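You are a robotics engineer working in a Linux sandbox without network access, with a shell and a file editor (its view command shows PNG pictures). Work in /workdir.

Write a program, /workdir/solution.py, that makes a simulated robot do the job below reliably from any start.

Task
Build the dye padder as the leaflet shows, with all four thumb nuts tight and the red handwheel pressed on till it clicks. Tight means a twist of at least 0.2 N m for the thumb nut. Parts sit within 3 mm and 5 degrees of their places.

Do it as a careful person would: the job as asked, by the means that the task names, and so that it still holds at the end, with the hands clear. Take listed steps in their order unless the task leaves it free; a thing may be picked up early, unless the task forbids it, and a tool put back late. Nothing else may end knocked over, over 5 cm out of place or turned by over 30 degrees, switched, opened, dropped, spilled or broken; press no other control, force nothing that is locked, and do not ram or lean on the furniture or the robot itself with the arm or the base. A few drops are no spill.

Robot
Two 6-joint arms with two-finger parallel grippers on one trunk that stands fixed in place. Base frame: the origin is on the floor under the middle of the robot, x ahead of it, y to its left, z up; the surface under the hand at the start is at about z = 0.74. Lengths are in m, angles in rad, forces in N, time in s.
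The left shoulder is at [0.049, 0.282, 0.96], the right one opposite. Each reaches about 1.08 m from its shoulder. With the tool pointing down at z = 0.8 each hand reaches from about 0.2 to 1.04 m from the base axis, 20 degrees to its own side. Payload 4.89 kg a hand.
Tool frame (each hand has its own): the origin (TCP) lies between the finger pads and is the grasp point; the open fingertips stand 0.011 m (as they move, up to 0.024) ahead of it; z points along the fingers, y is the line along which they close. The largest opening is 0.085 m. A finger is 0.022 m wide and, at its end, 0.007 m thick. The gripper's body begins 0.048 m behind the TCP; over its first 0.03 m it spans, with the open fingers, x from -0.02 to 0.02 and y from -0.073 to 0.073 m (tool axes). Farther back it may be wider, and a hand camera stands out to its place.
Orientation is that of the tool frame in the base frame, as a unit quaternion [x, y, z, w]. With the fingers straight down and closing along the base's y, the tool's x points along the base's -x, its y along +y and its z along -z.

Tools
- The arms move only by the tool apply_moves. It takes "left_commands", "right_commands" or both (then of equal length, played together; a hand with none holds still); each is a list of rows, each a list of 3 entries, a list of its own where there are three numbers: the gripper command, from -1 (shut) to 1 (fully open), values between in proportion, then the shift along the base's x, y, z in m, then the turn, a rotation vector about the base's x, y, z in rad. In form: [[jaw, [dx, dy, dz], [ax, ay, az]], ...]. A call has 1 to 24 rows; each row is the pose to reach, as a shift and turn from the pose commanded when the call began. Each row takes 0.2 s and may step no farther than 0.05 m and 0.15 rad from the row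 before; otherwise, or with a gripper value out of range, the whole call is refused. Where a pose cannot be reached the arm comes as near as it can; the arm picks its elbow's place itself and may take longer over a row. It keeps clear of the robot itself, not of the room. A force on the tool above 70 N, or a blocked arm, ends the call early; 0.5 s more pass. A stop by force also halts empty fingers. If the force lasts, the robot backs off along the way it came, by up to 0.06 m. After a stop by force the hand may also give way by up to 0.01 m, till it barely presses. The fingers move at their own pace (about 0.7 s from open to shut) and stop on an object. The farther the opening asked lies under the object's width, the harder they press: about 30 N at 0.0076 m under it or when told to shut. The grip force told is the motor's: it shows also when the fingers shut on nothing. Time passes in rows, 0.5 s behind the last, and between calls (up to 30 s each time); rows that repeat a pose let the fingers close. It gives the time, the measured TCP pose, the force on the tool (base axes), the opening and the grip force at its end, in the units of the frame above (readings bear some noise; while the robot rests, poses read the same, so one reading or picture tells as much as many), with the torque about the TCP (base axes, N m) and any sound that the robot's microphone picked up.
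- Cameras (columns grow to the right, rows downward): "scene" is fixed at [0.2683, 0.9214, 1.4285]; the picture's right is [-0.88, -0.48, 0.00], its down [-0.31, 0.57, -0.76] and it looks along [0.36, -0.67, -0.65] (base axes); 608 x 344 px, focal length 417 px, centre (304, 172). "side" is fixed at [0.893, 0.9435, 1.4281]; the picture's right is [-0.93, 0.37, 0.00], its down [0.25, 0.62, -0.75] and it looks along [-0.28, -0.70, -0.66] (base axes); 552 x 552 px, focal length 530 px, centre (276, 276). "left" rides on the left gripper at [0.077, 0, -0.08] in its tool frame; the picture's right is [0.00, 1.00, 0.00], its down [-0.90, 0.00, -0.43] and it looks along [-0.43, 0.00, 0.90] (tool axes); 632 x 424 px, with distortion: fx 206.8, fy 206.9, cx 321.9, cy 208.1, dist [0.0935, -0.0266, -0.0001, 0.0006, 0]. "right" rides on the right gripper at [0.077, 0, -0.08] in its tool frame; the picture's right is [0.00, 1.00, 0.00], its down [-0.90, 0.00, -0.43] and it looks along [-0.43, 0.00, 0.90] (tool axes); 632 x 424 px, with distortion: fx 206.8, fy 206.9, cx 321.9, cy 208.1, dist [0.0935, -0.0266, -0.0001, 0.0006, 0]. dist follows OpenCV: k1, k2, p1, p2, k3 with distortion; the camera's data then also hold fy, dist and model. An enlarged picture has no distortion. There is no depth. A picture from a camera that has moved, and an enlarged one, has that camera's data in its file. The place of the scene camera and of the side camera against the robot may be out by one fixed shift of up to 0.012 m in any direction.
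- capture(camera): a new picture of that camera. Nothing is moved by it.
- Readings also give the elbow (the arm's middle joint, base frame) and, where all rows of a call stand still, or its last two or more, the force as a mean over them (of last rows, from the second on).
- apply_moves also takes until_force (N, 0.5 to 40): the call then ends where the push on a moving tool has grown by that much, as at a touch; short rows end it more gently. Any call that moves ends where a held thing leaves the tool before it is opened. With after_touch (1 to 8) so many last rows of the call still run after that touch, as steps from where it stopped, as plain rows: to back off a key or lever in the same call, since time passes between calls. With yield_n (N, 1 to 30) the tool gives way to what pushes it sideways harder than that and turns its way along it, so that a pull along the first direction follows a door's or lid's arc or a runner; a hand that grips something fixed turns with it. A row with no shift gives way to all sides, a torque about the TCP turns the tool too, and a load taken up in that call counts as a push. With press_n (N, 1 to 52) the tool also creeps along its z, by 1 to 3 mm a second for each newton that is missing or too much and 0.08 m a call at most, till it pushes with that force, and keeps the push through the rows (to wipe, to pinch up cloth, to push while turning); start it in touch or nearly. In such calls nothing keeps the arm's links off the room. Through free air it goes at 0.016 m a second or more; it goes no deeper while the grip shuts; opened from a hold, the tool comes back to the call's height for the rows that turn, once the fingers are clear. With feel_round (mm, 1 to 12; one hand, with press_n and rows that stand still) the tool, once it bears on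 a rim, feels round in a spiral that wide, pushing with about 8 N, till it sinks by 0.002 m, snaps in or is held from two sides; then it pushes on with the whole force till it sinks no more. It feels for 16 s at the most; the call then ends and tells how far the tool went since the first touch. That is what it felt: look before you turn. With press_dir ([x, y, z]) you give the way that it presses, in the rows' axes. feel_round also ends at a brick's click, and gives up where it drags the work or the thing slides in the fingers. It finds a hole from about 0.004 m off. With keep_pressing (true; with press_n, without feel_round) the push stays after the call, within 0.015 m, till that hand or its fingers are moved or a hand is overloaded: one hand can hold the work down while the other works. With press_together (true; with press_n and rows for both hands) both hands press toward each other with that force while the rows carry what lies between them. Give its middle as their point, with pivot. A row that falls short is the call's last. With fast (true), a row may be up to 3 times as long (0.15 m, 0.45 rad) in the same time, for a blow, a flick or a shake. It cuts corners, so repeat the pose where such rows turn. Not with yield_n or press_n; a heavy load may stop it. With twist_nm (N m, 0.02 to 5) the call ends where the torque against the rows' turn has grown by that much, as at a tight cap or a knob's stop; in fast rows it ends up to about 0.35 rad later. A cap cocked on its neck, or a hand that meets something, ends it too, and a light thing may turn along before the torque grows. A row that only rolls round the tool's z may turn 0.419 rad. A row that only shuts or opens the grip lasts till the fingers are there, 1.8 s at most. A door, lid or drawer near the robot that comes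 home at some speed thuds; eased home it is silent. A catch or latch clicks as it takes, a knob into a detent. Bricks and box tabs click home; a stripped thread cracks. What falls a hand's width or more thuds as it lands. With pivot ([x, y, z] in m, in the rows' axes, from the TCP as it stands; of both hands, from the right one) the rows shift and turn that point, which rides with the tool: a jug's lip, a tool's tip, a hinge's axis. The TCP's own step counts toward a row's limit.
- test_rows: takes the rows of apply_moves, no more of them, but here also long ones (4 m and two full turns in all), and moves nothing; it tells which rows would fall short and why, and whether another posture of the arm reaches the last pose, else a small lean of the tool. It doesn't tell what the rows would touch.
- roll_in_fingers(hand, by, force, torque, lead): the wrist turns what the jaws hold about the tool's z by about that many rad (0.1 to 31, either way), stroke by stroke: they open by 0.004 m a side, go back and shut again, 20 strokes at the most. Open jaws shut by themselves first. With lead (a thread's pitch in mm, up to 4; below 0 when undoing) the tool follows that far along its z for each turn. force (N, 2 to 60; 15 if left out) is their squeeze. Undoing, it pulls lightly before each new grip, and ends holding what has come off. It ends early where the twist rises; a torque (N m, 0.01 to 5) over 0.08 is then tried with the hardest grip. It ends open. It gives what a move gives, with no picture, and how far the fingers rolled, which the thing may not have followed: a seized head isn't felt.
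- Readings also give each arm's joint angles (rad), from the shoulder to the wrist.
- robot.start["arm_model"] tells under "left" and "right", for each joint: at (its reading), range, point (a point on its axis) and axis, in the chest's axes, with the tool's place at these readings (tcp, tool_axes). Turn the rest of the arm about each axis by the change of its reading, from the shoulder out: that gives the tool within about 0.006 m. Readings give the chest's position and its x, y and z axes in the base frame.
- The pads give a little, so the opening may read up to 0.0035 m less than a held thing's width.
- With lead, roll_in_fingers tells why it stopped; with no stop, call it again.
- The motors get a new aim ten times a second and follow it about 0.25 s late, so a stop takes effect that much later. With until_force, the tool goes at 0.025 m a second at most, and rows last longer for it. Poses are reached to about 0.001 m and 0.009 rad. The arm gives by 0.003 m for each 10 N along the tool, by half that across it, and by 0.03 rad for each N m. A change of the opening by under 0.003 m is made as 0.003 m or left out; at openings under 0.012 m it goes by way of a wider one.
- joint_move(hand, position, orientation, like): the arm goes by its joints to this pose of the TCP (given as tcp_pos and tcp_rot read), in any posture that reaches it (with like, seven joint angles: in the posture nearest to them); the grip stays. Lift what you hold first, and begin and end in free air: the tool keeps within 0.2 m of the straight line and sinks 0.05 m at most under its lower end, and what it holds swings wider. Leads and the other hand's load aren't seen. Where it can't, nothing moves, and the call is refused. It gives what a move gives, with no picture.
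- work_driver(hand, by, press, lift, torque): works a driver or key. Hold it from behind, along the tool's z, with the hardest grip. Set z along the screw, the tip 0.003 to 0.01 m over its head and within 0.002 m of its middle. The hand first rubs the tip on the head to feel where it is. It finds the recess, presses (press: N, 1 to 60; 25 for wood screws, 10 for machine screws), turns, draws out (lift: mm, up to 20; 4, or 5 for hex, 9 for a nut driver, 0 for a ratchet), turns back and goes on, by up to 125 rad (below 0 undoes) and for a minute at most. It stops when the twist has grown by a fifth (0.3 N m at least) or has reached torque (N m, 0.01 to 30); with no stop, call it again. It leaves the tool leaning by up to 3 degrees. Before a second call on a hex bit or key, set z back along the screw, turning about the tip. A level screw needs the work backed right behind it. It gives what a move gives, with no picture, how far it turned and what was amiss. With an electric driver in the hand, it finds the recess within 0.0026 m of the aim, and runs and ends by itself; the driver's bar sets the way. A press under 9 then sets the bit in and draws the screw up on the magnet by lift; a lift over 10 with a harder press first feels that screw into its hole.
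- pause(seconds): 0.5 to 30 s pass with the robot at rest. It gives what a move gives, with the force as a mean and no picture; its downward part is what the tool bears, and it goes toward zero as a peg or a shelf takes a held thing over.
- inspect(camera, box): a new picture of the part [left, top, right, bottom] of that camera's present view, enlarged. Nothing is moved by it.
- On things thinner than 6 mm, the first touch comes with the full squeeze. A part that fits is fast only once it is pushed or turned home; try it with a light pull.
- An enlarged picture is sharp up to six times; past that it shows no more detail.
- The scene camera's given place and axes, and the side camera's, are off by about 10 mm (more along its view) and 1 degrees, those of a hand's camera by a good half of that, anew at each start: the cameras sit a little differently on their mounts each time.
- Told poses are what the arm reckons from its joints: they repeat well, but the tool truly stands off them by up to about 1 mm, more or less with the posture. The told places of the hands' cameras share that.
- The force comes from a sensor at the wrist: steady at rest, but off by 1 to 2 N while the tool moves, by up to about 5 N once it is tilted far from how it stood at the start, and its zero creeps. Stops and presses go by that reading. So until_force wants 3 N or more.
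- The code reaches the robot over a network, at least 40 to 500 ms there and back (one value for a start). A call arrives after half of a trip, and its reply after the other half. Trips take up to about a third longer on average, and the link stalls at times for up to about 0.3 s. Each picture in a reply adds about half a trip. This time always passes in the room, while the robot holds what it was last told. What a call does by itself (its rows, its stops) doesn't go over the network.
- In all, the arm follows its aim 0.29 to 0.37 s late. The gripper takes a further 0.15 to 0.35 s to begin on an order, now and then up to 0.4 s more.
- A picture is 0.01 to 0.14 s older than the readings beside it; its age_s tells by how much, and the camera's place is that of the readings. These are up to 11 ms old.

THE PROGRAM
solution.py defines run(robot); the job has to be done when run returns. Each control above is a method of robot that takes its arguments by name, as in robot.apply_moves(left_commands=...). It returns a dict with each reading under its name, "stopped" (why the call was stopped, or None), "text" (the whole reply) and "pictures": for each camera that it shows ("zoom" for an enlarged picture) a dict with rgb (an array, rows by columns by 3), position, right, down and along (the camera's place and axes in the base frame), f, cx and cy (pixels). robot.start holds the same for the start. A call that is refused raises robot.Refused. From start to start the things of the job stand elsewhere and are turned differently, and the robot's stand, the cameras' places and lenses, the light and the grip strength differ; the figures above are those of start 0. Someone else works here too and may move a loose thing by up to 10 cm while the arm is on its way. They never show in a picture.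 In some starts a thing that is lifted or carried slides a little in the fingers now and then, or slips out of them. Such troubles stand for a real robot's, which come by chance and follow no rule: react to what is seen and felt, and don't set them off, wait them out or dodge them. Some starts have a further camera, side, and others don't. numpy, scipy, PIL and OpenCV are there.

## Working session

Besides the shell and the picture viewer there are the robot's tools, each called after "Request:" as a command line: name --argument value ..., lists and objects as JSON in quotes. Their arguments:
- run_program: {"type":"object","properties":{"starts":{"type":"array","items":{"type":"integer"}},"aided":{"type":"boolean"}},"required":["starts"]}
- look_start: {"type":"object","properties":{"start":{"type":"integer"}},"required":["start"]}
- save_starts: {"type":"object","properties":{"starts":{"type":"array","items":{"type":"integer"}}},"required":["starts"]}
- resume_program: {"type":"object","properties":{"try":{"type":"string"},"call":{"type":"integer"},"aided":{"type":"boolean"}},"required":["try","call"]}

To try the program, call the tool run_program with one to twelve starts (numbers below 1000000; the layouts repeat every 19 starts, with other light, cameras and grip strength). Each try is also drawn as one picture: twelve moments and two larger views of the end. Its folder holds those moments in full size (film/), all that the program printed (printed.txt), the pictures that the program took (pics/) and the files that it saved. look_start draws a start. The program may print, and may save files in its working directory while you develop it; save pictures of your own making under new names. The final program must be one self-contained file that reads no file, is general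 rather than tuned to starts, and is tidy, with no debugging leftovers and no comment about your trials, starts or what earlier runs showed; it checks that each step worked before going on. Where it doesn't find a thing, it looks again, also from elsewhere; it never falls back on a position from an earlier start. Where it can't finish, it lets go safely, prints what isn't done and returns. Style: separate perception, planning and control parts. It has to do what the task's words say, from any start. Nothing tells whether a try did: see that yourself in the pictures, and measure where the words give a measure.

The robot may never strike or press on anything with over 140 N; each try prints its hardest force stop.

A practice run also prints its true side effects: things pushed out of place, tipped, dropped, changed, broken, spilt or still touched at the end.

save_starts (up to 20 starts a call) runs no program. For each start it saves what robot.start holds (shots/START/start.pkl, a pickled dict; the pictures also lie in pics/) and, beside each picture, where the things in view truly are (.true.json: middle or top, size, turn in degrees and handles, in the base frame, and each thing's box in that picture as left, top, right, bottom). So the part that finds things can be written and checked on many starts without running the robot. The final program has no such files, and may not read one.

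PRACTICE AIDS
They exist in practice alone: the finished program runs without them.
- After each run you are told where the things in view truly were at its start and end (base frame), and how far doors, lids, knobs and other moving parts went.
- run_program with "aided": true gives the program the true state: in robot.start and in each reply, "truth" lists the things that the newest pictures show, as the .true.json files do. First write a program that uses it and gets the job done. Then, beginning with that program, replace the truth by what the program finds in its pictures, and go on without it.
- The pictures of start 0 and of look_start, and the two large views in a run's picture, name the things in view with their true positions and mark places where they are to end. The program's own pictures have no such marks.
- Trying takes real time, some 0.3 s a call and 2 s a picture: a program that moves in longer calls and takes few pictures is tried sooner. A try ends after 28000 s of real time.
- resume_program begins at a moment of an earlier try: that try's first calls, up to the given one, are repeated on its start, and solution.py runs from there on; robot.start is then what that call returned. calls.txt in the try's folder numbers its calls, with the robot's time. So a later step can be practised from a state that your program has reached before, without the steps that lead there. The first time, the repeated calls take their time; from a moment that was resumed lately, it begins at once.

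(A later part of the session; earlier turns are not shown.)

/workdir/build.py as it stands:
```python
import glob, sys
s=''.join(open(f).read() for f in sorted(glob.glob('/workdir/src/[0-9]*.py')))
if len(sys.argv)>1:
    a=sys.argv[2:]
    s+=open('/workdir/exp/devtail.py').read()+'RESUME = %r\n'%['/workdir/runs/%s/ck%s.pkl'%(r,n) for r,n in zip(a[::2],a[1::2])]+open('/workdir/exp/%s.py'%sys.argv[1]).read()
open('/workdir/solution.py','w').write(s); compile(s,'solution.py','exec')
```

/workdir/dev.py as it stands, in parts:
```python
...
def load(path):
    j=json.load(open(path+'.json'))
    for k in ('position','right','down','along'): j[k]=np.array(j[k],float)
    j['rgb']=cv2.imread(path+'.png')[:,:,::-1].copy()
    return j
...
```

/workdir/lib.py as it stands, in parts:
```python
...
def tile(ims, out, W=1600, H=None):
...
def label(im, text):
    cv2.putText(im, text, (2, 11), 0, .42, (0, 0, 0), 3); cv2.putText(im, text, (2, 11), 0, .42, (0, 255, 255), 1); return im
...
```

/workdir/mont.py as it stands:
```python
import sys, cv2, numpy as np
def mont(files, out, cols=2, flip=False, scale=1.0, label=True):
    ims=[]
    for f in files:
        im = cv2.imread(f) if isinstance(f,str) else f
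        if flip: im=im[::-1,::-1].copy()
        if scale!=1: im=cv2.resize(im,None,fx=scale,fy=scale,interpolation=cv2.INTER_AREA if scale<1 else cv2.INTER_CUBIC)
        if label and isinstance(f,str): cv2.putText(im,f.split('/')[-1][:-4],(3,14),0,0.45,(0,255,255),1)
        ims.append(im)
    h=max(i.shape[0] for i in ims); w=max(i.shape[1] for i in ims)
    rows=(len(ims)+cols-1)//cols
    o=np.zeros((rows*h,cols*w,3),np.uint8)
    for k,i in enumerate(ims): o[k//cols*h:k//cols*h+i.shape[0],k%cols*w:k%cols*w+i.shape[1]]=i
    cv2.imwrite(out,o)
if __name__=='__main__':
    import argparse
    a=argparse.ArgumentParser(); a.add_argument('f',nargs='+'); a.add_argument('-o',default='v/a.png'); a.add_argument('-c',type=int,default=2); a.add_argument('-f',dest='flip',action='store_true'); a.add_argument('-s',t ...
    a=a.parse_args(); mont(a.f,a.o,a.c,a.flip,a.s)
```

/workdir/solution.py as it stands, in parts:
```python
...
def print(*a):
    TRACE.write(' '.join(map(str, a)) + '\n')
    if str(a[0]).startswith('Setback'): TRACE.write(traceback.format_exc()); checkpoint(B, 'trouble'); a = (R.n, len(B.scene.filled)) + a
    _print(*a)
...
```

```bash
cd /workdir && cat src/39_stray.py src/39_scene.py && diff -r old/src_C src | grep -v "^Only" | head -150
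```

```text
# ---------------------------------------------------------------------------------------------
# Perception: a part that has fallen on the padder
# ---------------------------------------------------------------------------------------------

LAYER, LAYERS = 3 * MM, 52


def skyline(things, region):
    """For each map cell: how high the things reach there; the table's height outside the region."""
    columns = MAP_POINTS[region][:, None] + np.arange(LAYERS)[:, None] * LAYER * EZ
    solid = np.any([thing.distance(columns) < MAP_CELL / 2 for thing in things], axis=0)
    heights = np.full(MAP_SHAPE, TABLE_Z)
    heights[region] += LAYER * (solid * np.arange(LAYERS)).max(1)
    return heights


def colour_volume(pictures, colour):
    """For each layer over the table and each map cell: how surely that colour is there."""
    if not colour:
        return np.ones((LAYERS,) + MAP_SHAPE, np.float32)
    shares = [picture.colour_share(colour) for picture in pictures]
    return np.array([colour_votes(pictures, shares, layer * LAYER) for layer in range(LAYERS)])


def landings(kind, spots, heights, volume):
    """For ways of all sorts that a thing may be turned: its axes, and where it would rest and have its colour."""
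    shape, steps = kind.shape, kind.shape.radius / 0.01
    count = 50 * steps ** (2 if kind.is_round else 3) / len(kind.alike)
    hull = shape.hull[::len(shape.hull) // 150 + 1]
    coloured = shape.hull[shape.is_coloured(shape.hull)]
    core = 0.8 * coloured[np.linspace(0, len(coloured) - 1, 15).astype(int)]
    for axes in Rotation.random(int(np.clip(count, 100, 5000)), 0).as_matrix():
        points = hull @ axes.T
        under = spots[:, None] + points[:, :2] - 4 * MM * unit(points[:, :2])
        places = np.c_[spots, (heights[map_cells(under)] - points[:, 2]).max(1)]
        inside = places[:, None] + core @ axes.T
        layers = np.clip(np.rint((inside[..., 2] - TABLE_Z) / LAYER).astype(int), 0, LAYERS - 1)
        colour = volume[(layers, *map_cells(inside))].mean(1)
        if colour.max() > 0.45:
            yield axes, places[colour > 0.45], colour[colour > 0.45]


def find_fallen(scene, kind, pictures):
    """A part that lies in any way on the padder or against it, as a list of one or none."""
    region, middle = footprint([scene.base], 0.04), scene.base.position + 0.03 * EZ
    things = [thing for thing in scene.things() if thing.is_near(middle, 0.2)]
    heights, volume = skyline(things, footprint([scene.base], 0.1)), colour_volume(pictures, kind.colour)
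    spots = MAP_POINTS[::2, ::2][(region & (volume.max(0) > 0.45))[::2, ::2]][:, :2]
    views = [EdgeView(picture, kind.colour, middle, 0.27) for picture in pictures]
    for view, picture in zip(views, pictures):
        view.coarsen(np.concatenate([visible_outline(picture, thing, things)[0] for thing in things]))

    def likeness(thing, shifts):
        return sum(view.likeness(thing, shifts) for view in views)

    options = []
    for axes, places, colour in landings(kind, spots, heights, volume) if len(spots) else ():
        worth = colour * likeness(Thing(kind, pose(places.mean(0), axes)), places - places.mean(0))
        options.append((worth.max(), pose(places[worth.argmax()], axes)))
    options.sort(key=lambda option: -option[0])
    fits = [fit(Thing(kind, place), pictures, things, reaches)
            for _, place in options[:40] for reaches in ((10, 6, 3, 1.5), (4, 4, 3, 1.5))]
    fits = [part for part in fits if part.score > SURE_SCORE and is_possible(part, things, POST_TOP * MM)]
    return sorted(fits, key=score_of)[-1:]


def refind(scene, part, pictures):
    """A part near where it was last seen, also if it lies in another way there; None if it is gone."""
    kind, screens = part.kind, scene.things(part)
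    fits = [fit(way, pictures, screens, leeway=kind.leeway) for way in both_ways(part)]
    best = max(fits + hunt(kind, spots_round(part, 0.02), pictures, screens), key=score_of)
    best = fit(best, pictures, screens, (2, 1), kind.leeway)
    foot = np.r_[best.middle()[:2], TABLE_Z]
    floor = TABLE_Z + TRAY_HEIGHT * any(tray.distance(foot) < MM for tray in scene.trays)
    best.pose = shifted(best.pose, np.clip(floor - best.hull()[:, 2].min(), 0, 5 * MM) * EZ)
    return best if best.score > GOOD_SCORE and best.seen > 0.35 else None


def refit_base(scene, pictures, screens, reaches=(6, 3, 1.5, 1)):
    """The base near where it was last seen, or None if the pictures do not show it there."""
    found = fit(scene.base, pictures, scene.things(scene.base) + screens, reaches, FLAT)
    return found if found.score > 0.62 and found.seen > 0.15 else None


def find_seated(scene, seat, way, pictures, tilt=0.0):
    """The part that is in a seat or along way from it, straight or cocked by about tilt; or None.

    Also brings the base's pose up to date.
    """
    scene.base.pose = (refit_base(scene, pictures, [scene.seated(seat)]) or scene.base).pose
    seated, shifts = scene.seated(seat), np.linspace(0 * way, way, int(np.linalg.norm(way) / 0.007) + 1)
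    steps = [np.r_[shift, 0, 0, 0] for shift in shifts]
    if tilt:
        lever = seated.position[2] - seated.hull()[:, 2].min()
        steps += [np.r_[shift + tilt * lever * level(angle), tilt * level(angle + np.pi / 2)]
                  for shift in shifts[-3:] for angle in np.arange(6) * np.pi / 3]
    guesses = [guess for step in steps for guess in both_ways(Thing(seat.kind, nudged(seated.pose, step)))]
    loose = max((fit(guess, pictures, scene.things(), (6, 3, 1.5, 1)) for guess in guesses), key=score_of)
    snug = fit(seated, pictures, scene.things(), (3, 1.5, 1), SNUG)
    part = snug if snug.score > loose.score - 0.03 else loose
    return part if part.score > GOOD_SCORE and part.seen > 0.15 else None


def refit_held(part, picture, screens, shifts):
    """A part in the fingers; it is taken to have moved there no farther than the picture speaks for."""
    def fitted(shift, leeway):
        guess = Thing(part.kind, shifted(part.pose, shift))
        return fit(guess, [picture], screens, (4, 2, 1), leeway, picture.tool[:3, :3])

    slid = max((fitted(shift, IN_HAND) for shift in shifts), key=score_of)
    fits = [fitted(0, HELD_FAST), fitted(0, HELD_LIGHTLY), slid]
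    return next(found for found in fits if found.score > max(map(score_of, fits)) - 0.05)


def search_held(part, picture, screens):
    """A part that has slid or turned far in the fingers."""
    axes = picture.tool[:3, :3]
    moves = itertools.product((-0.008, 0, 0.008), (-0.008, 0, 0.008, 0.016), (-0.3, 0, 0.3))
    guesses = [Thing(part.kind, nudged(part.pose, np.r_[axes @ (x, 0, z), turn * axes[:, 1]])) for x, z, turn in moves]
    return max((fit(guess, [picture], screens, (6, 3, 1.5, 1), IN_HAND, axes) for guess in guesses), key=score_of)


def tray_on(plate, pictures):
    """The tray whose pegs or saddles show on that plate."""
    return max((fit(way, best_views(pictures, plate.position, 8), (), (1.5,), FLAT / 30)
                for kind in (PEG_TRAY, SADDLE_TRAY) for way in both_ways(Thing(kind, plate.pose))),
               key=score_of)


def highest_around(heights, radius):
    size = 2 * round(radius / MAP_CELL) + 1
    return cv2.dilate(heights, cv2.getStructuringElement(cv2.MORPH_ELLIPSE, (size, size)))


class Scene:
    """What is known of the table and the things on it. ground holds the heights of all that has no model."""

    def __init__(self):
        self.table = np.ones(MAP_SHAPE, bool)
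        self.ground = self.high_ground = np.full(MAP_SHAPE, TABLE_Z)
        self.base, self.trays, self.loose, self.filled = None, [], [], []

    def seated(self, seat):
        return Thing(seat.kind, self.base.pose @ seat.pose)

    def empty_seats(self):
        return LEAFLET[len(self.filled):]

    def padder(self):
        return [self.base] + [self.seated(seat) for seat in self.filled] if self.base else []

    def things(self, without=None):
        return [thing for thing in self.padder() + self.trays + self.loose if thing is not without]

    def without(self, part):
        """The scene as it is once a loose part has been taken up."""
        scene = copy.copy(self)
        scene.loose = [other for other in self.loose if other is not part]
        return scene

    def read(self, rows):
        """Finds everything anew in rows of pictures that were taken side by side."""
        pictures = [picture for row in rows for picture in row]
        heights = height_map([pair for row in rows for pair in zip(row, row[1:])])
        leaflet = find_leaflet(heights)
        self.table = table_top(heights)
        region = self.table & (leaflet == 0)
        bases = find_plates(BASE, PLATE * MM, pictures, region, [])
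        if not bases:
            raise Trouble("the base is not to be seen")
        self.base = bases[0]
        plates = find_plates(TRAY, TRAY_HEIGHT, pictures, region, self.padder())[:2]
        self.trays = [tray_on(plate, pictures) for plate in plates]
        self.loose = find_parts({seat.kind for seat in self.empty_seats()}, pictures, region, self.padder() + plates)
        known = self.things() + [self.seated(seat) for seat in self.empty_seats()[:1]]
        rest = np.where(footprint(known, 12 * MM), 0, heights).astype(np.float32)
        rest = ndimage.grey_opening(np.where(rest > TABLE_Z + 7 * MM, rest, TABLE_Z), 3)
        self.ground = np.maximum(highest_around(rest, 3 * MM), highest_around(leaflet, 10 * MM))
        self.high_ground = highest_around(self.ground, 0.05)

    def gaps(self, body, enough, without=None):
        """The distances, up to enough, from a moving body to the ground and to each thing."""
        points = body.hull()
        yield (points[:, 2] - self.ground[map_cells(points)]).min()
        for thing in self.things(without):
            yield body.gap(thing, enough)

    def suits(self, arm, spare=0.0):
        """Whether an arm reaches its pose with its wrist clear of everything, and with that much to spare."""
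        room = 0.07 + spare / 3
        low = arm.joints[arm.joints[:, 2] < TABLE_Z + POST_TOP * MM + room]
        return (arm.spare > spare and np.all(arm.joints[:, 2] > self.high_ground[map_cells(arm.joints)] + room)
                and (not len(low) or all(thing.distance(low).min() > room for thing in self.things())))

    def room(self, things):
        """For each map cell: how far it is from those things, from what has no model and from the table's edge."""
        free = self.table & (self.ground < TABLE_Z + 4 * MM) & ~footprint(things)
        return cv2.distanceTransform(free.astype(np.uint8), cv2.DIST_L2, 5) * MAP_CELL
diff -r old/src_C/38_find.py src/38_find.py
82a83,93
>     def cells(self, sights):
>         spots = (self.eye - self.corner)[:2] + sights[..., :2] * ((self.corner - self.eye)[2] / sights[..., 2:])
>         cells = np.clip(np.rint(spots / MM).astype(int), 0, len(self.field) - 1)
>         return cells[..., 0], cells[..., 1]
> 
>     def coarsen(self, known):
>         """Leaves out the edges at the known points, and widens the others."""
>         marked = np.zeros(self.field.shape, np.uint8)
>         marked[self.cells(known - self.eye)] = 1
>         self.field = ndimage.gaussian_filter(self.field * (cv2.dilate(marked, np.ones((7, 7))) == 0), 2)
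> 
84c95
<         """How well the thing's outline lies on the edges after each of the level shifts."""
---
>         """How well the thing's outline lies on the edges after each of the shifts."""
90,93c101
<         scale = (self.corner[2] - self.eye[2]) / sights[:, 2:]
<         cells = np.rint(((self.eye - self.corner)[:2] + scale * (sights[:, :2] + shifts[:, None])) / MM).astype(int)
<         cells = np.clip(cells, 0, len(self.field) - 1)
<         return -(self.field[cells[..., 0], cells[..., 1]] @ np.exp(-2j * heading(along.T))).real / len(sights)
---
>         return -(self.field[self.cells(sights + shifts[:, None])] @ np.exp(-2j * heading(along.T))).real / len(sights)
99c107
<     pictures, shifts = best_views(pictures, middle), spots - middle[:2]
---
>     pictures, shifts = best_views(pictures, middle), np.insert(spots - middle[:2], 2, 0, axis=1)
112c120
<                 ways.append((likeness.max(), Thing(kind, shifted(thing.pose, np.r_[shifts[likeness.argmax()], 0]))))
---
>                 ways.append((likeness.max(), Thing(kind, shifted(thing.pose, shifts[likeness.argmax()]))))
125,126c133,134
< def is_possible(thing, others):
<     """Whether the thing rests near the table, in full view, without reaching into it or into another thing."""
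---
> def is_possible(thing, others, highest=0.03):
>     """Whether the thing rests that near the table, in full view, without reaching into it or into another thing."""
128c136
<     if not -4 * MM < thing.hull()[:, 2].min() - TABLE_Z < 30 * MM or thing.seen < 0.35 or thing.weakest < 0.3:
---
>     if not -4 * MM < thing.hull()[:, 2].min() - TABLE_Z < highest or thing.seen < 0.35 or thing.weakest < 0.3:
diff -r old/src_C/42_grasps.py src/42_grasps.py
156c156
<     """A pose on a free spot for a part that is in the hand already; or None."""
---
>     """A pose on a free spot for a part in the hand, or just over it if the fingers reach past the part; or None."""
158,159c158,159
<     for goals in resting_places(scene, held, seat):
<         for goal in sorted(goals, key=lambda goal: (goal @ grasp.tool)[2, 2]):
---
>     for lift, goals in itertools.product(np.arange(0, 25, 4) * MM, resting_places(scene, held, seat)):
>         for goal in sorted((shifted(goal, lift * EZ) for goal in goals), key=lambda goal: (goal @ grasp.tool)[2, 2]):
diff -r old/src_C/60_job.py src/60_job.py
378a379,389
>     def supply(self, kind):
>         """The loose parts of a kind, best first. Where one is missing, it is sought on the padder."""
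>         parts = sorted((part for part in self.scene.loose if part.kind is kind), key=score_of)[::-1]
>         if len(parts) >= sum(seat.kind is kind for seat in self.scene.empty_seats()):
>             return parts
>         pictures = [picture for side in (self.side, -self.side)
>                     for picture in self.look_closely(self.use(side), self.scene.base.hull())]
>         fallen = find_fallen(self.scene, kind, pictures)
>         self.scene.loose += fallen
>         return fallen + parts
> 
418c429
<             self.bring(seat, sorted((part for part in self.scene.loose if part.kind is seat.kind), key=score_of)[::-1])
---
>             self.bring(seat, self.supply(seat.kind))
```

```bash
cd /workdir && python build.py && awk 'length>120' solution.py | wc -l && grep -n -i "debug\|truth\|pickle\|open(" solution.py; python -m pyflakes solution.py 2>&1 | head; wc -l solution.py; cp solution.py old/final_D.py && rm -rf old/src_D && cp -r src old/src_D && md5sum solution.py && python -c "import solution; print('ok')"; head -40 solution.py
```

```text
0
python3.13: No module named pyflakes
2113 solution.py
670a3e7e3ae16f30c08ab6c1bb621150  solution.py
ok
"""Builds the dye padder of the leaflet with a two-armed robot.

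Parts of this file: geometry, models of the things, perception, planning, control, the job.
Lengths are in m, angles in rad, forces in N. A pose is a 4 x 4 matrix in the robot's base frame.
"""
import contextlib
import copy
import functools
import itertools
from typing import NamedTuple

import cv2
import numpy as np
from scipy import fft, ndimage
from scipy.optimize import least_squares
from scipy.spatial.transform import Rotation

MM = 0.001
TABLE_Z = 0.74
EX, EY, EZ = np.eye(3)


class Trouble(Exception):
    """A step did not work out."""


class OutOfReach(Trouble):
    """The arm does not get to a pose."""


def first(results):
    return next(filter(None, results), None)


# ---------------------------------------------------------------------------------------------
# Geometry
# ---------------------------------------------------------------------------------------------

DOWN = np.diag([-1.0, 1.0, -1.0])
```

Request:
run_program --starts '[570,572,576,579,581,583,587,575,573,578,585,582]' --aided false

```text
start 570: the program ran to its end; ended at 2111 s after 798 calls; force stops 0; side effects: none; picture: runs/031_start570/film.png
truly, at the start (base frame, m): padder base middle [0.585, 0.237, 0.81], turned 58.0 degrees; dye trough middle [0.829, 0.609, 0.759], turned 177.0 degrees; dip bar middle [0.746, 0.461, 0.754], turned 90.0 degrees; bottom bearing block middle [0.791, 0.095, 0.75], turned -91.0 degrees; bottom bearing block middle [0.666, -0.198, 0.766], turned -144.0 degrees; double bearing block middle [0.755, -0.04, 0.768], turned -113.0 degrees; double bearing block middle [0.768, -0.089, 0.768], turned -90.0 degrees; cap bearing block middle [0.768, -0.139, 0.757], turned -90.0 degrees; cap bearing block middle [0.768, -0.189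, 0.757], turned -90.0 degrees; black roller middle [0.638, 0.54, 0.77], turned -180.0 degrees; orange roller middle [0.571, 0.55, 0.77], turned -180.0 degrees; spring buffer middle [0.723, 0.061, 0.758], turned 73.0 degrees; spring buffer middle [0.558, 0.06, 0.758], turned 127.0 degrees; spring buffer middle [0.627, 0.049, 0.758], turned -85.0 degrees; spring buffer middle [0.78, 0.009, 0.758], turned -158.0 degrees; thumb nut middle [0.552, -0.036, 0.755], turned 74.0 degrees
truly, at the end (base frame, m): padder base middle [0.437, 0.182, 0.81], turned 47.0 degrees; dye trough middle [0.442, 0.178, 0.764], turned 47.0 degrees; dip bar middle [0.463, 0.157, 0.768], turned 137.0 degrees; bottom bearing block middle [0.483, 0.256, 0.77], turned -132.0 degrees; bottom bearing block middle [0.366, 0.131, 0.77], turned 47.0 degrees; double bearing block middle [0.367, 0.131, 0.808], turned 47.0 degrees; double bearing block middle [0.482, 0.256, 0.808], turned 47.0 degrees; cap bearing block middle [0.483, 0.256, 0.837], turned -133.0 degrees; cap bearing block middle [0.367, 0.132, 0.837], turned -133.0 degrees; black roller middle [0.431, 0.2, 0.788], turned -43.0 degrees; orange roller middle [0.426, 0.195, 0.828], turned 137.0 degrees; spring buffer middle [0.503, 0.237, 0.856], turned 83.0 degrees; spring buffer middle [0.346, 0.15, 0.856], turned 161.0 degrees; spring buffer middle [0.388, 0.113, 0.856], turned -84.0 degrees; spring buffer middle [0.462, 0.276, 0.856], turned -129.0 degrees; thumb nut middle [0.346, 0.151, 0.873], turned 58.0 degrees
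The padder is built.

start 572: the program ran to its end; ended at 2306 s after 910 calls; force stops 0; side effects: none; picture: runs/031_start572/film.png
truly, at the start (base frame, m): padder base middle [0.586, 0.287, 0.81], turned 127.0 degrees; dye trough middle [0.778, 0.677, 0.76], turned -179.0 degrees; dip bar middle [0.746, 0.511, 0.754], turned 90.0 degrees; bottom bearing block middle [0.768, 0.105, 0.766], turned -90.0 degrees; bottom bearing block middle [0.768, 0.055, 0.766], turned -90.0 degrees; double bearing block middle [0.768, 0.005, 0.768], turned -90.0 degrees; double bearing block middle [0.768, -0.045, 0.768], turned -90.0 degrees; cap bearing block middle [0.768, -0.095, 0.757], turned -90.0 degrees; cap bearing block middle [0.689, -0.184, 0.75], turned -86.0 degrees; black roller middle [0.639, 0.589, 0.77], turned -180.0 degrees; orange roller middle [0.572, 0.6, 0.77], turned -180.0 degrees; spring buffer middle [0.65, -0.067, 0.758], turned -144.0 degrees; spring buffer middle [0.602, 0.078, 0.758], turned -117.0 degrees; spring buffer middle [0.534, -0.001, 0.749], turned 91.0 degrees; spring buffer middle [0.704, -0.051, 0.758], turned -173.0 degrees; thumb nut middle [0.668, 0.085, 0.755], turned -90.0 degrees
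truly, at the end (base frame, m): padder base middle [0.442, 0.195, 0.81], turned -153.0 degrees; dye trough middle [0.439, 0.2, 0.764], turned -153.0 degrees; dip bar middle [0.426, 0.227, 0.768], turned 117.0 degrees; bottom bearing block middle [0.374, 0.14, 0.77], turned -153.0 degrees; bottom bearing block middle [0.526, 0.217, 0.77], turned -153.0 degrees; double bearing block middle [0.374, 0.14, 0.808], turned 27.0 degrees; double bearing block middle [0.526, 0.217, 0.808], turned 27.0 degrees; cap bearing block middle [0.374, 0.141, 0.837], turned -153.0 degrees; cap bearing block middle [0.525, 0.217, 0.837], turned 27.0 degrees; black roller middle [0.442, 0.175, 0.788], turned 117.0 degrees; orange roller middle [0.45, 0.179, 0.828], turned 117.0 degrees; spring buffer middle [0.513, 0.243, 0.856], turned -120.0 degrees; spring buffer middle [0.362, 0.165, 0.856], turned -123.0 degrees; spring buffer middle [0.386, 0.115, 0.856], turned -44.0 degrees; spring buffer middle [0.538, 0.193, 0.856], turned 133.0 degrees; thumb nut middle [0.387, 0.116, 0.873], turned -121.0 degrees
Setback: the spring buffer is no longer where it was seen.
The padder is built.

start 576: the program ran to its end; ended at 2333 s after 808 calls; force stops 0; side effects: none; picture: runs/031_start576/film.png
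truly, at the start (base frame, m): padder base middle [0.711, 0.261, 0.81], turned -18.0 degrees; dye trough middle [0.817, 0.618, 0.759], turned -99.0 degrees; dip bar middle [0.747, 0.456, 0.754], turned 93.0 degrees; bottom bearing block middle [0.768, 0.055, 0.766], turned -90.0 degrees; bottom bearing block middle [0.768, 0.005, 0.766], turned -90.0 degrees; double bearing block middle [0.768, -0.045, 0.768], turned -90.0 degrees; double bearing block middle [0.768, -0.095, 0.768], turned -90.0 degrees; cap bearing block middle [0.768, -0.145, 0.757], turned -90.0 degrees; cap bearing block middle [0.768, -0.195, 0.757], turned -90.0 degrees; black roller middle [0.636, 0.53, 0.77], turned -177.0 degrees; orange roller middle [0.568, 0.538, 0.77], turned -177.0 degrees; spring buffer middle [0.633, 0.091, 0.749], turned -4.0 degrees; spring buffer middle [0.694, 0.09, 0.749], turned -178.0 degrees; spring buffer middle [0.613, 0.028, 0.758], turned 92.0 degrees; spring buffer middle [0.551, -0.077, 0.758], turned -134.0 degrees; thumb nut middle [0.572, -0.01, 0.755], turned -35.0 degrees
truly, at the end (base frame, m): padder base middle [0.45, 0.174, 0.81], turned 16.0 degrees; dye trough middle [0.452, 0.168, 0.764], turned 16.0 degrees; dip bar middle [0.459, 0.139, 0.768], turned 106.0 degrees; bottom bearing block middle [0.363, 0.167, 0.77], turned -164.0 degrees; bottom bearing block middle [0.527, 0.214, 0.77], turned 16.0 degrees; double bearing block middle [0.363, 0.168, 0.808], turned 16.0 degrees; double bearing block middle [0.527, 0.215, 0.808], turned 16.0 degrees; cap bearing block middle [0.527, 0.214, 0.837], turned -164.0 degrees; cap bearing block middle [0.363, 0.167, 0.837], turned -165.0 degrees; black roller middle [0.454, 0.193, 0.788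], turned -74.0 degrees; orange roller middle [0.446, 0.191, 0.828], turned 106.0 degrees; spring buffer middle [0.356, 0.195, 0.856], turned -57.0 degrees; spring buffer middle [0.519, 0.241, 0.856], turned 8.0 degrees; spring buffer middle [0.371, 0.141, 0.856], turned 111.0 degrees; spring buffer middle [0.535, 0.187, 0.856], turned -109.0 degrees; thumb nut middle [0.371, 0.141, 0.873], turned -5.0 degrees
The padder is built.

start 579: the program ran to its end; ended at 2960 s after 990 calls; force stops 0; side effects: none; picture: runs/031_start579/film.png
truly, at the start (base frame, m): padder base middle [0.749, 0.171, 0.81], turned 152.0 degrees; dye trough middle [0.808, 0.56, 0.76], turned 11.0 degrees; dip bar middle [0.804, 0.381, 0.754], turned 93.0 degrees; bottom bearing block middle [0.835, 0.002, 0.766], turned -93.0 degrees; bottom bearing block middle [0.832, -0.048, 0.766], turned -93.0 degrees; double bearing block middle [0.829, -0.098, 0.768], turned -93.0 degrees; double bearing block middle [0.826, -0.148, 0.768], turned -93.0 degrees; cap bearing block middle [0.682, -0.037, 0.757], turned -164.0 degrees; cap bearing block middle [0.82, -0.247, 0.757], turned -93.0 degrees; black roller middle [0.693, 0.455, 0.77], turned -177.0 degrees; orange roller middle [0.626, 0.462, 0.77], turned -177.0 degrees; spring buffer middle [0.598, -0.067, 0.749], turned -99.0 degrees; spring buffer middle [0.685, -0.132, 0.758], turned -178.0 degrees; spring buffer middle [0.625, -0.033, 0.758], turned 4.0 degrees; spring buffer middle [0.625, -0.125, 0.758], turned 97.0 degrees; thumb nut middle [0.66, -0.17, 0.755], turned -172.0 degrees
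truly, at the end (base frame, m): padder base middle [0.534, 0.174, 0.81], turned 142.0 degrees; dye trough middle [0.537, 0.179, 0.764], turned 142.0 degrees; dip bar middle [0.556, 0.202, 0.768], turned 52.0 degrees; bottom bearing block middle [0.589, 0.107, 0.77], turned -39.0 degrees; bottom bearing block middle [0.456, 0.213, 0.77], turned 141.0 degrees; double bearing block middle [0.456, 0.213, 0.808], turned -39.0 degrees; double bearing block middle [0.59, 0.107, 0.808], turned -39.0 degrees; cap bearing block middle [0.456, 0.212, 0.837], turned 141.0 degrees; cap bearing block middle [0.59, 0.107, 0.837], turned 141.0 degrees; black roller middle [0.516, 0.166, 0.788], turned 51.0 degrees; orange roller middle [0.523, 0.159, 0.828], turned 52.0 degrees; spring buffer middle [0.439, 0.191, 0.856], turned 138.0 degrees; spring buffer middle [0.607, 0.129, 0.856], turned -160.0 degrees; spring buffer middle [0.474, 0.235, 0.856], turned 55.0 degrees; spring buffer middle [0.572, 0.085, 0.856], turned 107.0 degrees; thumb nut middle [0.607, 0.129, 0.873], turned -136.0 degrees
Setback: the bottom block slipped out of the fingers.
Setback: the spring buffer slipped out of the fingers.
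The padder is built.

start 581: the program ran to its end; ended at 2426 s after 1065 calls; force stops 0; side effects: none; picture: runs/031_start581/film.png
truly, at the start (base frame, m): padder base middle [0.699, 0.279, 0.81], turned -108.0 degrees; dye trough middle [0.86, 0.665, 0.76], turned 1.0 degrees; dip bar middle [0.836, 0.504, 0.754], turned 86.0 degrees; bottom bearing block middle [0.812, 0.11, 0.766], turned -128.0 degrees; bottom bearing block middle [0.727, -0.029, 0.766], turned 176.0 degrees; double bearing block middle [0.789, -0.089, 0.768], turned -178.0 degrees; double bearing block middle [0.883, -0.04, 0.768], turned -98.0 degrees; cap bearing block middle [0.868, -0.095, 0.757], turned -90.0 degrees; cap bearing block middle [0.868, -0.145, 0.757], turned -90.0 degrees; black roller middle [0.734, 0.59, 0.77], turned 176.0 degrees; orange roller middle [0.668, 0.604, 0.77], turned 176.0 degrees; spring buffer middle [0.639, -0.067, 0.75], turned 7.0 degrees; spring buffer middle [0.634, 0.111, 0.749], turned 91.0 degrees; spring buffer middle [0.89, 0.049, 0.758], turned 15.0 degrees; spring buffer middle [0.689, -0.02, 0.758], turned -136.0 degrees; thumb nut middle [0.641, 0.034, 0.75], turned -80.0 degrees
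truly, at the end (base frame, m): padder base middle [0.523, 0.201, 0.81], turned 163.0 degrees; dye trough middle [0.525, 0.207, 0.764], turned 163.0 degrees; dip bar middle [0.533, 0.236, 0.768], turned 73.0 degrees; bottom bearing block middle [0.599, 0.159, 0.77], turned -18.0 degrees; bottom bearing block middle [0.437, 0.21, 0.77], turned -18.0 degrees; double bearing block middle [0.437, 0.21, 0.808], turned 162.0 degrees; double bearing block middle [0.599, 0.159, 0.808], turned -18.0 degrees; cap bearing block middle [0.437, 0.21, 0.837], turned 162.0 degrees; cap bearing block middle [0.599, 0.159, 0.837], turned 162.0 degrees; black roller middle [0.509, 0.187, 0.788], turned 72.0 degrees; orange roller middle [0.518, 0.185, 0.828], turned 72.0 degrees; spring buffer middle [0.429, 0.183, 0.856], turned 0.0 degrees; spring buffer middle [0.607, 0.186, 0.856], turned -114.0 degrees; spring buffer middle [0.591, 0.132, 0.856], turned 21.0 degrees; spring buffer middle [0.445, 0.236, 0.856], turned -59.0 degrees; thumb nut middle [0.607, 0.186, 0.873], turned -58.0 degrees
Setback: the thumb nut is no longer where it was seen.
Setback: the handwheel is stuck.
The padder is built.

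start 583: the program ran to its end; ended at 2424 s after 1071 calls; force stops 0; side effects: none; picture: runs/031_start583/film.png
truly, at the start (base frame, m): padder base middle [0.567, 0.307, 0.81], turned -32.0 degrees; dye trough middle [0.736, 0.671, 0.76], turned -64.0 degrees; dip bar middle [0.702, 0.505, 0.754], turned 92.0 degrees; bottom bearing block middle [0.716, 0.106, 0.766], turned -89.0 degrees; bottom bearing block middle [0.717, 0.056, 0.766], turned -89.0 degrees; double bearing block middle [0.718, 0.006, 0.768], turned -89.0 degrees; double bearing block middle [0.719, -0.044, 0.768], turned -89.0 degrees; cap bearing block middle [0.718, -0.109, 0.757], turned -69.0 degrees; cap bearing block middle [0.69, -0.182, 0.75], turned -4.0 degrees; black roller middle [0.592, 0.58, 0.77], turned -178.0 degrees; orange roller middle [0.525, 0.589, 0.77], turned -178.0 degrees; spring buffer middle [0.557, 0.064, 0.758], turned 148.0 degrees; spring buffer middle [0.576, -0.004, 0.758], turned -64.0 degrees; spring buffer middle [0.479, 0.072, 0.749], turned 94.0 degrees; spring buffer middle [0.531, -0.011, 0.758], turned 18.0 degrees; thumb nut middle [0.64, 0.08, 0.755], turned -133.0 degrees
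truly, at the end (base frame, m): padder base middle [0.406, 0.191, 0.81], turned 50.0 degrees; dye trough middle [0.41, 0.186, 0.764], turned 50.0 degrees; dip bar middle [0.434, 0.168, 0.768], turned 140.0 degrees; bottom bearing block middle [0.446, 0.267, 0.77], turned -130.0 degrees; bottom bearing block middle [0.338, 0.136, 0.77], turned 50.0 degrees; double bearing block middle [0.447, 0.267, 0.808], turned -130.0 degrees; double bearing block middle [0.338, 0.136, 0.808], turned -130.0 degrees; cap bearing block middle [0.338, 0.137, 0.837], turned 50.0 degrees; cap bearing block middle [0.446, 0.267, 0.837], turned -130.0 degrees; black roller middle [0.398, 0.209, 0.788], turned -40.0 degrees; orange roller middle [0.393, 0.202, 0.828], turned 140.0 degrees; spring buffer middle [0.468, 0.25, 0.856], turned 176.0 degrees; spring buffer middle [0.425, 0.285, 0.856], turned -45.0 degrees; spring buffer middle [0.36, 0.118, 0.856], turned 14.0 degrees; spring buffer middle [0.317, 0.154, 0.856], turned -6.0 degrees; thumb nut middle [0.425, 0.285, 0.873], turned -130.0 degrees
Setback: the bottom block slipped out of the fingers.
Setback: the spring buffer has turned in the fingers.
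The padder is built.

start 587: the program ran to its end; ended at 2579 s after 1069 calls; force stops 0; side effects: none; picture: runs/031_start587/film.png
truly, at the start (base frame, m): padder base middle [0.642, 0.169, 0.81], turned -94.0 degrees; dye trough middle [0.89, 0.59, 0.76], turned -143.0 degrees; dip bar middle [0.859, 0.356, 0.754], turned 92.0 degrees; bottom bearing block middle [0.9, -0.037, 0.766], turned 121.0 degrees; bottom bearing block middle [0.868, -0.095, 0.766], turned -90.0 degrees; double bearing block middle [0.868, -0.145, 0.768], turned -90.0 degrees; double bearing block middle [0.712, -0.05, 0.768], turned -29.0 degrees; cap bearing block middle [0.868, -0.245, 0.757], turned -90.0 degrees; cap bearing block middle [0.845, -0.302, 0.757], turned 131.0 degrees; black roller middle [0.749, 0.431, 0.77], turned -178.0 degrees; orange roller middle [0.681, 0.439, 0.77], turned -178.0 degrees; spring buffer middle [0.766, -0.047, 0.758], turned -81.0 degrees; spring buffer middle [0.792, -0.142, 0.758], turned 71.0 degrees; spring buffer middle [0.649, -0.155, 0.758], turned -34.0 degrees; spring buffer middle [0.625, -0.286, 0.749], turned -94.0 degrees; thumb nut middle [0.821, -0.02, 0.75], turned -30.0 degrees
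truly, at the end (base frame, m): padder base middle [0.567, 0.074, 0.81], turned -125.0 degrees; dye trough middle [0.562, 0.077, 0.764], turned -125.0 degrees; dip bar middle [0.538, 0.095, 0.768], turned 145.0 degrees; bottom bearing block middle [0.532, -0.006, 0.77], turned 55.0 degrees; bottom bearing block middle [0.63, 0.133, 0.77], turned -125.0 degrees; double bearing block middle [0.532, -0.006, 0.808], turned -125.0 degrees; double bearing block middle [0.63, 0.133, 0.808], turned -125.0 degrees; cap bearing block middle [0.532, -0.006, 0.837], turned -125.0 degrees; cap bearing block middle [0.63, 0.133, 0.837], turned -125.0 degrees; black roller middle [0.576, 0.056, 0.788], turned 145.0 degrees; orange roller middle [0.582, 0.064, 0.828], turned 145.0 degrees; spring buffer middle [0.653, 0.117, 0.856], turned -128.0 degrees; spring buffer middle [0.556, -0.022, 0.856], turned 87.0 degrees; spring buffer middle [0.509, 0.01, 0.856], turned -24.0 degrees; spring buffer middle [0.607, 0.15, 0.856], turned 95.0 degrees; thumb nut middle [0.51, 0.01, 0.873], turned -1.0 degrees
Setback: the trough slipped out of the fingers.
Setback: the base is no longer where it was seen.
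The padder is built.

start 575: the program ran to its end; ended at 2218 s after 917 calls; force stops 0; side effects: none; picture: runs/031_start575/film.png
truly, at the start (base frame, m): padder base middle [0.721, 0.337, 0.81], turned -174.0 degrees; dye trough middle [0.783, 0.626, 0.76], turned -89.0 degrees; dip bar middle [0.738, 0.509, 0.754], turned 89.0 degrees; bottom bearing block middle [0.768, 0.105, 0.766], turned -90.0 degrees; bottom bearing block middle [0.768, 0.055, 0.766], turned -90.0 degrees; double bearing block middle [0.768, 0.005, 0.768], turned -90.0 degrees; double bearing block middle [0.794, -0.096, 0.768], turned 164.0 degrees; cap bearing block middle [0.684, -0.095, 0.757], turned -96.0 degrees; cap bearing block middle [0.731, -0.172, 0.755], turned 17.0 degrees; black roller middle [0.633, 0.59, 0.77], turned 179.0 degrees; orange roller middle [0.566, 0.602, 0.77], turned 179.0 degrees; spring buffer middle [0.581, -0.047, 0.758], turned 166.0 degrees; spring buffer middle [0.602, 0.091, 0.758], turned -176.0 degrees; spring buffer middle [0.693, 0.142, 0.749], turned 1.0 degrees; spring buffer middle [0.531, -0.005, 0.749], turned 92.0 degrees; thumb nut middle [0.697, 0.064, 0.755], turned 42.0 degrees
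truly, at the end (base frame, m): padder base middle [0.429, 0.191, 0.81], turned -139.0 degrees; dye trough middle [0.426, 0.196, 0.764], turned -139.0 degrees; dip bar middle [0.405, 0.218, 0.768], turned 132.0 degrees; bottom bearing block middle [0.377, 0.121, 0.77], turned -139.0 degrees; bottom bearing block middle [0.505, 0.233, 0.77], turned -138.0 degrees; double bearing block middle [0.377, 0.121, 0.808], turned 41.0 degrees; double bearing block middle [0.505, 0.233, 0.808], turned -139.0 degrees; cap bearing block middle [0.377, 0.121, 0.837], turned -139.0 degrees; cap bearing block middle [0.505, 0.233, 0.837], turned 41.0 degrees; black roller middle [0.434, 0.171, 0.788], turned 131.0 degrees; orange roller middle [0.441, 0.177, 0.828], turned 131.0 degrees; spring buffer middle [0.487, 0.255, 0.856], turned -133.0 degrees; spring buffer middle [0.524, 0.212, 0.856], turned -106.0 degrees; spring buffer middle [0.396, 0.101, 0.856], turned -37.0 degrees; spring buffer middle [0.359, 0.142, 0.856], turned 149.0 degrees; thumb nut middle [0.395, 0.1, 0.873], turned 30.0 degrees
Setback: the base is no longer where it was seen.
The padder is built.

start 573: the program ran to its end; ended at 2479 s after 858 calls; force stops 0; side effects: none; picture: runs/031_start573/film.png
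truly, at the start (base frame, m): padder base middle [0.607, 0.27, 0.81], turned -21.0 degrees; dye trough middle [0.789, 0.646, 0.76], turned 87.0 degrees; dip bar middle [0.761, 0.458, 0.754], turned 89.0 degrees; bottom bearing block middle [0.757, 0.069, 0.766], turned -86.0 degrees; bottom bearing block middle [0.791, 0.0, 0.766], turned -18.0 degrees; double bearing block middle [0.621, -0.132, 0.768], turned -11.0 degrees; double bearing block middle [0.556, -0.075, 0.768], turned -168.0 degrees; cap bearing block middle [0.748, -0.103, 0.757], turned 164.0 degrees; cap bearing block middle [0.784, -0.224, 0.75], turned -88.0 degrees; black roller middle [0.654, 0.538, 0.77], turned 179.0 degrees; orange roller middle [0.587, 0.549, 0.77], turned 179.0 degrees; spring buffer middle [0.542, 0.055, 0.758], turned -176.0 degrees; spring buffer middle [0.679, 0.07, 0.758], turned 39.0 degrees; spring buffer middle [0.621, -0.057, 0.758], turned -41.0 degrees; spring buffer middle [0.804, -0.069, 0.758], turned -14.0 degrees; thumb nut middle [0.617, 0.082, 0.75], turned 172.0 degrees
truly, at the end (base frame, m): padder base middle [0.449, 0.173, 0.81], turned 37.0 degrees; dye trough middle [0.453, 0.168, 0.764], turned 37.0 degrees; dip bar middle [0.47, 0.144, 0.768], turned 127.0 degrees; bottom bearing block middle [0.371, 0.136, 0.77], turned -143.0 degrees; bottom bearing block middle [0.507, 0.238, 0.77], turned 36.0 degrees; double bearing block middle [0.37, 0.136, 0.808], turned 37.0 degrees; double bearing block middle [0.507, 0.238, 0.808], turned -143.0 degrees; cap bearing block middle [0.507, 0.238, 0.837], turned -143.0 degrees; cap bearing block middle [0.371, 0.136, 0.837], turned 37.0 degrees; black roller middle [0.446, 0.192, 0.788], turned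 -53.0 degrees; orange roller middle [0.438, 0.186, 0.828], turned 126.0 degrees; spring buffer middle [0.491, 0.26, 0.856], turned -144.0 degrees; spring buffer middle [0.354, 0.159, 0.856], turned 66.0 degrees; spring buffer middle [0.524, 0.215, 0.856], turned -27.0 degrees; spring buffer middle [0.388, 0.114, 0.856], turned 12.0 degrees; thumb nut middle [0.354, 0.158, 0.873], turned -84.0 degrees
The padder is built.

start 578: the program ran to its end; ended at 2402 s after 819 calls; force stops 0; side effects: none; picture: runs/031_start578/film.png
truly, at the start (base frame, m): padder base middle [0.639, 0.256, 0.81], turned -148.0 degrees; dye trough middle [0.875, 0.589, 0.76], turned 141.0 degrees; dip bar middle [0.846, 0.461, 0.754], turned 90.0 degrees; bottom bearing block middle [0.832, 0.079, 0.765], turned 155.0 degrees; bottom bearing block middle [0.901, 0.001, 0.766], turned -84.0 degrees; double bearing block middle [0.818, -0.032, 0.768], turned -172.0 degrees; double bearing block middle [0.868, -0.095, 0.768], turned -90.0 degrees; cap bearing block middle [0.928, -0.135, 0.755], turned 100.0 degrees; cap bearing block middle [0.903, -0.22, 0.755], turned 60.0 degrees; black roller middle [0.739, 0.539, 0.77], turned -180.0 degrees; orange roller middle [0.672, 0.55, 0.77], turned 180.0 degrees; spring buffer middle [0.773, -0.085, 0.758], turned 111.0 degrees; spring buffer middle [0.661, -0.106, 0.758], turned 83.0 degrees; spring buffer middle [0.739, -0.008, 0.758], turned 17.0 degrees; spring buffer middle [0.756, -0.192, 0.758], turned -67.0 degrees; thumb nut middle [0.725, 0.046, 0.755], turned 147.0 degrees
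truly, at the end (base frame, m): padder base middle [0.523, 0.103, 0.81], turned -110.0 degrees; dye trough middle [0.517, 0.105, 0.764], turned -110.0 degrees; dip bar middle [0.489, 0.115, 0.768], turned -20.0 degrees; bottom bearing block middle [0.569, 0.176, 0.77], turned 70.0 degrees; bottom bearing block middle [0.509, 0.016, 0.77], turned 70.0 degrees; double bearing block middle [0.568, 0.176, 0.808], turned 70.0 degrees; double bearing block middle [0.509, 0.016, 0.808], turned -110.0 degrees; cap bearing block middle [0.509, 0.017, 0.837], turned 70.0 degrees; cap bearing block middle [0.568, 0.176, 0.837], turned 70.0 degrees; black roller middle [0.536, 0.088, 0.788], turned 160.0 degrees; orange roller middle [0.539, 0.097, 0.828], turned -20.0 degrees; spring buffer middle [0.536, 0.007, 0.856], turned 65.0 degrees; spring buffer middle [0.543, 0.186, 0.856], turned 91.0 degrees; spring buffer middle [0.483, 0.027, 0.856], turned 24.0 degrees; spring buffer middle [0.594, 0.166, 0.856], turned -37.0 degrees; thumb nut middle [0.536, 0.007, 0.873], turned 135.0 degrees
The padder is built.

start 585: the program ran to its end; ended at 2175 s after 966 calls; force stops 0; side effects: none; picture: runs/031_start585/film.png
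truly, at the start (base frame, m): padder base middle [0.516, 0.275, 0.81], turned 151.0 degrees; dye trough middle [0.764, 0.733, 0.758], turned 126.0 degrees; dip bar middle [0.708, 0.485, 0.754], turned 96.0 degrees; bottom bearing block middle [0.718, 0.09, 0.766], turned -93.0 degrees; bottom bearing block middle [0.716, 0.04, 0.766], turned -93.0 degrees; double bearing block middle [0.713, -0.01, 0.768], turned -93.0 degrees; double bearing block middle [0.711, -0.06, 0.768], turned -93.0 degrees; cap bearing block middle [0.708, -0.11, 0.757], turned -93.0 degrees; cap bearing block middle [0.749, -0.168, 0.757], turned -104.0 degrees; black roller middle [0.593, 0.551, 0.77], turned -174.0 degrees; orange roller middle [0.525, 0.554, 0.77], turned -174.0 degrees; spring buffer middle [0.643, 0.129, 0.749], turned 177.0 degrees; spring buffer middle [0.513, 0.078, 0.758], turned 142.0 degrees; spring buffer middle [0.48, 0.02, 0.749], turned 91.0 degrees; spring buffer middle [0.508, 0.002, 0.758], turned 49.0 degrees; thumb nut middle [0.575, 0.076, 0.755], turned -151.0 degrees
truly, at the end (base frame, m): padder base middle [0.429, 0.197, 0.81], turned -153.0 degrees; dye trough middle [0.426, 0.203, 0.764], turned -153.0 degrees; dip bar middle [0.412, 0.23, 0.768], turned 117.0 degrees; bottom bearing block middle [0.361, 0.143, 0.77], turned 27.0 degrees; bottom bearing block middle [0.513, 0.22, 0.77], turned -153.0 degrees; double bearing block middle [0.361, 0.142, 0.808], turned -153.0 degrees; double bearing block middle [0.512, 0.22, 0.808], turned -153.0 degrees; cap bearing block middle [0.361, 0.143, 0.837], turned -153.0 degrees; cap bearing block middle [0.513, 0.22, 0.837], turned -153.0 degrees; black roller middle [0.428, 0.177, 0.788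], turned 117.0 degrees; orange roller middle [0.437, 0.181, 0.828], turned 117.0 degrees; spring buffer middle [0.348, 0.168, 0.856], turned 31.0 degrees; spring buffer middle [0.526, 0.195, 0.856], turned 162.0 degrees; spring buffer middle [0.499, 0.245, 0.856], turned 83.0 degrees; spring buffer middle [0.374, 0.118, 0.856], turned 93.0 degrees; thumb nut middle [0.348, 0.168, 0.873], turned -149.0 degrees
Setback: the fingers did not close on the bottom block.
Setback: the spring buffer has turned in the fingers.
The padder is built.

start 582: the program ran to its end; ended at 2172 s after 847 calls; force stops 0; side effects: none; picture: runs/031_start582/film.png
truly, at the start (base frame, m): padder base middle [0.706, 0.291, 0.81], turned -95.0 degrees; dye trough middle [0.855, 0.639, 0.76], turned 58.0 degrees; dip bar middle [0.791, 0.506, 0.754], turned 90.0 degrees; bottom bearing block middle [0.565, 0.044, 0.75], turned -40.0 degrees; bottom bearing block middle [0.818, 0.055, 0.766], turned -90.0 degrees; double bearing block middle [0.818, 0.005, 0.768], turned -90.0 degrees; double bearing block middle [0.818, -0.045, 0.768], turned -90.0 degrees; cap bearing block middle [0.818, -0.095, 0.757], turned -90.0 degrees; cap bearing block middle [0.805, -0.158, 0.757], turned -78.0 degrees; black roller middle [0.683, 0.585, 0.77], turned -180.0 degrees; orange roller middle [0.616, 0.595, 0.77], turned -180.0 degrees; spring buffer middle [0.574, 0.127, 0.749], turned 78.0 degrees; spring buffer middle [0.801, 0.14, 0.749], turned -5.0 degrees; spring buffer middle [0.606, -0.057, 0.758], turned 75.0 degrees; spring buffer middle [0.732, -0.151, 0.758], turned 17.0 degrees; thumb nut middle [0.687, 0.085, 0.755], turned -165.0 degrees
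truly, at the end (base frame, m): padder base middle [0.453, 0.129, 0.81], turned -110.0 degrees; dye trough middle [0.447, 0.131, 0.764], turned -110.0 degrees; dip bar middle [0.419, 0.141, 0.768], turned 160.0 degrees; bottom bearing block middle [0.44, 0.043, 0.77], turned -110.0 degrees; bottom bearing block middle [0.498, 0.203, 0.77], turned -110.0 degrees; double bearing block middle [0.44, 0.043, 0.808], turned -110.0 degrees; double bearing block middle [0.498, 0.202, 0.808], turned -110.0 degrees; cap bearing block middle [0.44, 0.043, 0.837], turned -110.0 degrees; cap bearing block middle [0.498, 0.203, 0.837], turned 71.0 degrees; black roller middle [0.466, 0.114, 0.788], turned 160.0 degrees; orange roller middle [0.47, 0.124, 0.828], turned 160.0 degrees; spring buffer middle [0.414, 0.052, 0.856], turned -98.0 degrees; spring buffer middle [0.466, 0.034, 0.856], turned -160.0 degrees; spring buffer middle [0.524, 0.193, 0.856], turned 86.0 degrees; spring buffer middle [0.472, 0.213, 0.856], turned 48.0 degrees; thumb nut middle [0.524, 0.193, 0.873], turned -177.0 degrees
The padder is built.
```

```bash
cd /workdir && md5sum solution.py && cat t72.py && echo ---- && cat t73.py && ls runs/031_start570 && ls runs/031_start570/film && ls runs/031_start570/pics | tail -8 && tail -5 runs/031_start570/calls.txt | cut -c1-200
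```

```text
670a3e7e3ae16f30c08ab6c1bb621150  solution.py
import glob,cv2,json,re,numpy as np
from lib import tile,label
def zs(run): return sorted(glob.glob(f'runs/{run}/pics/*_zoom.png'),key=lambda f:int(re.findall(r'(\d+)_zoom',f)[0]))
ims=[]
for s in (479,482,483,487,490,493,489,485,476,491,478):
    z=zs(f'029_start{s}')
    for f in z[-3:][1:2]+z[-1:]:
        ims.append(label(cv2.imread(f),f'{s} {f.split("/")[-1]}'))
tile(ims,'v/a.png',W=1950,H=260)
z=zs('029_start480'); print(len(z)); 
for f in z:
    n=int(re.findall(r'(\d+)_zoom',f)[0]); j=json.load(open(f[:-3]+'json'))
    if 230<n<480: print(n,np.round(j['position'],2).tolist(),round(j['f']),end='; ')
----
import glob,cv2,json,re,numpy as np
from lib import tile,label
def zs(run): return sorted(glob.glob(f'runs/{run}/pics/*_zoom.png'),key=lambda f:int(re.findall(r'(\d+)_zoom',f)[0]))
ims=[]
for s in (479,482,483,487,490,493,489,485,476,491,478):
    z=zs(f'029_start{s}')
    # last wide picture of the base (taken while the wheel is held)
    c=[f for f in z[-12:] if json.load(open(f[:-3]+'json'))['f']<420]
    f=c[-1] if c else z[-5]
    ims.append(label(cv2.imread(f),f'{s} {f.split("/")[-1]}'))
tile(ims,'v/a.png',W=1950,H=320)
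z=zs('029_start480')
ims=[label(cv2.imread(f),f.split('/')[-1]) for f in z if 474<int(re.findall(r'(\d+)_zoom',f)[0])<520]
ims+=[label(cv2.imread(f),f.split('/')[-1]) for f in z[-6:]]
tile(ims,'v/b.png',W=1950,H=250)
calls.txt
film
film.png
pics
printed.txt
solution.py
00_0s.png
01_55s.png
02_89s.png
03_178s.png
04_280s.png
05_439s.png
06_614s.png
07_850s.png
08_1108s.png
09_1406s.png
10_1763s.png
11_2111s.png
846_zoom.json
846_zoom.png
857_zoom.json
857_zoom.png
859_zoom.json
859_zoom.png
861_zoom.json
861_zoom.png
794 2104.8 s apply_moves
795 2104.9 s inspect
796 2106.7 s apply_moves
797 2106.8 s inspect
798 2110.6 s apply_moves
```

```bash
cd /workdir && cat > t82.py <<'E'
import glob,cv2,json,re,numpy as np
from lib import tile,label
S=(570, 572, 576, 579, 581, 583, 587, 575, 573, 578, 585, 582)
def zs(run): return sorted(glob.glob(f'runs/{run}/pics/*_zoom.png'),key=lambda f:int(re.findall(r'(\d+)_zoom',f)[0]))
ims=[]
for s in S:
    z=zs(f'031_start{s}')
    for f in z[-3:][1:2]+z[-1:]:
        ims.append(label(cv2.imread(f),f'{s} {f.split("/")[-1]}'))
tile(ims,'v/a.png',W=1950,H=260)
ims=[]
for s in S:
    z=zs(f'031_start{s}')
    c=[f for f in z[-12:] if json.load(open(f[:-3]+'json'))['f']<420]
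    f=c[-1] if c else z[-5]
    ims.append(label(cv2.imread(f),f'{s} {f.split("/")[-1]}'))
tile(ims,'v/b.png',W=1950,H=320)
print(cv2.imread('runs/031_start570/film.png').shape, cv2.imread('runs/031_start570/film/11_2111s.png').shape)
E
python t82.py
```

```text
(1000, 1280, 3) (400, 640, 3)
```

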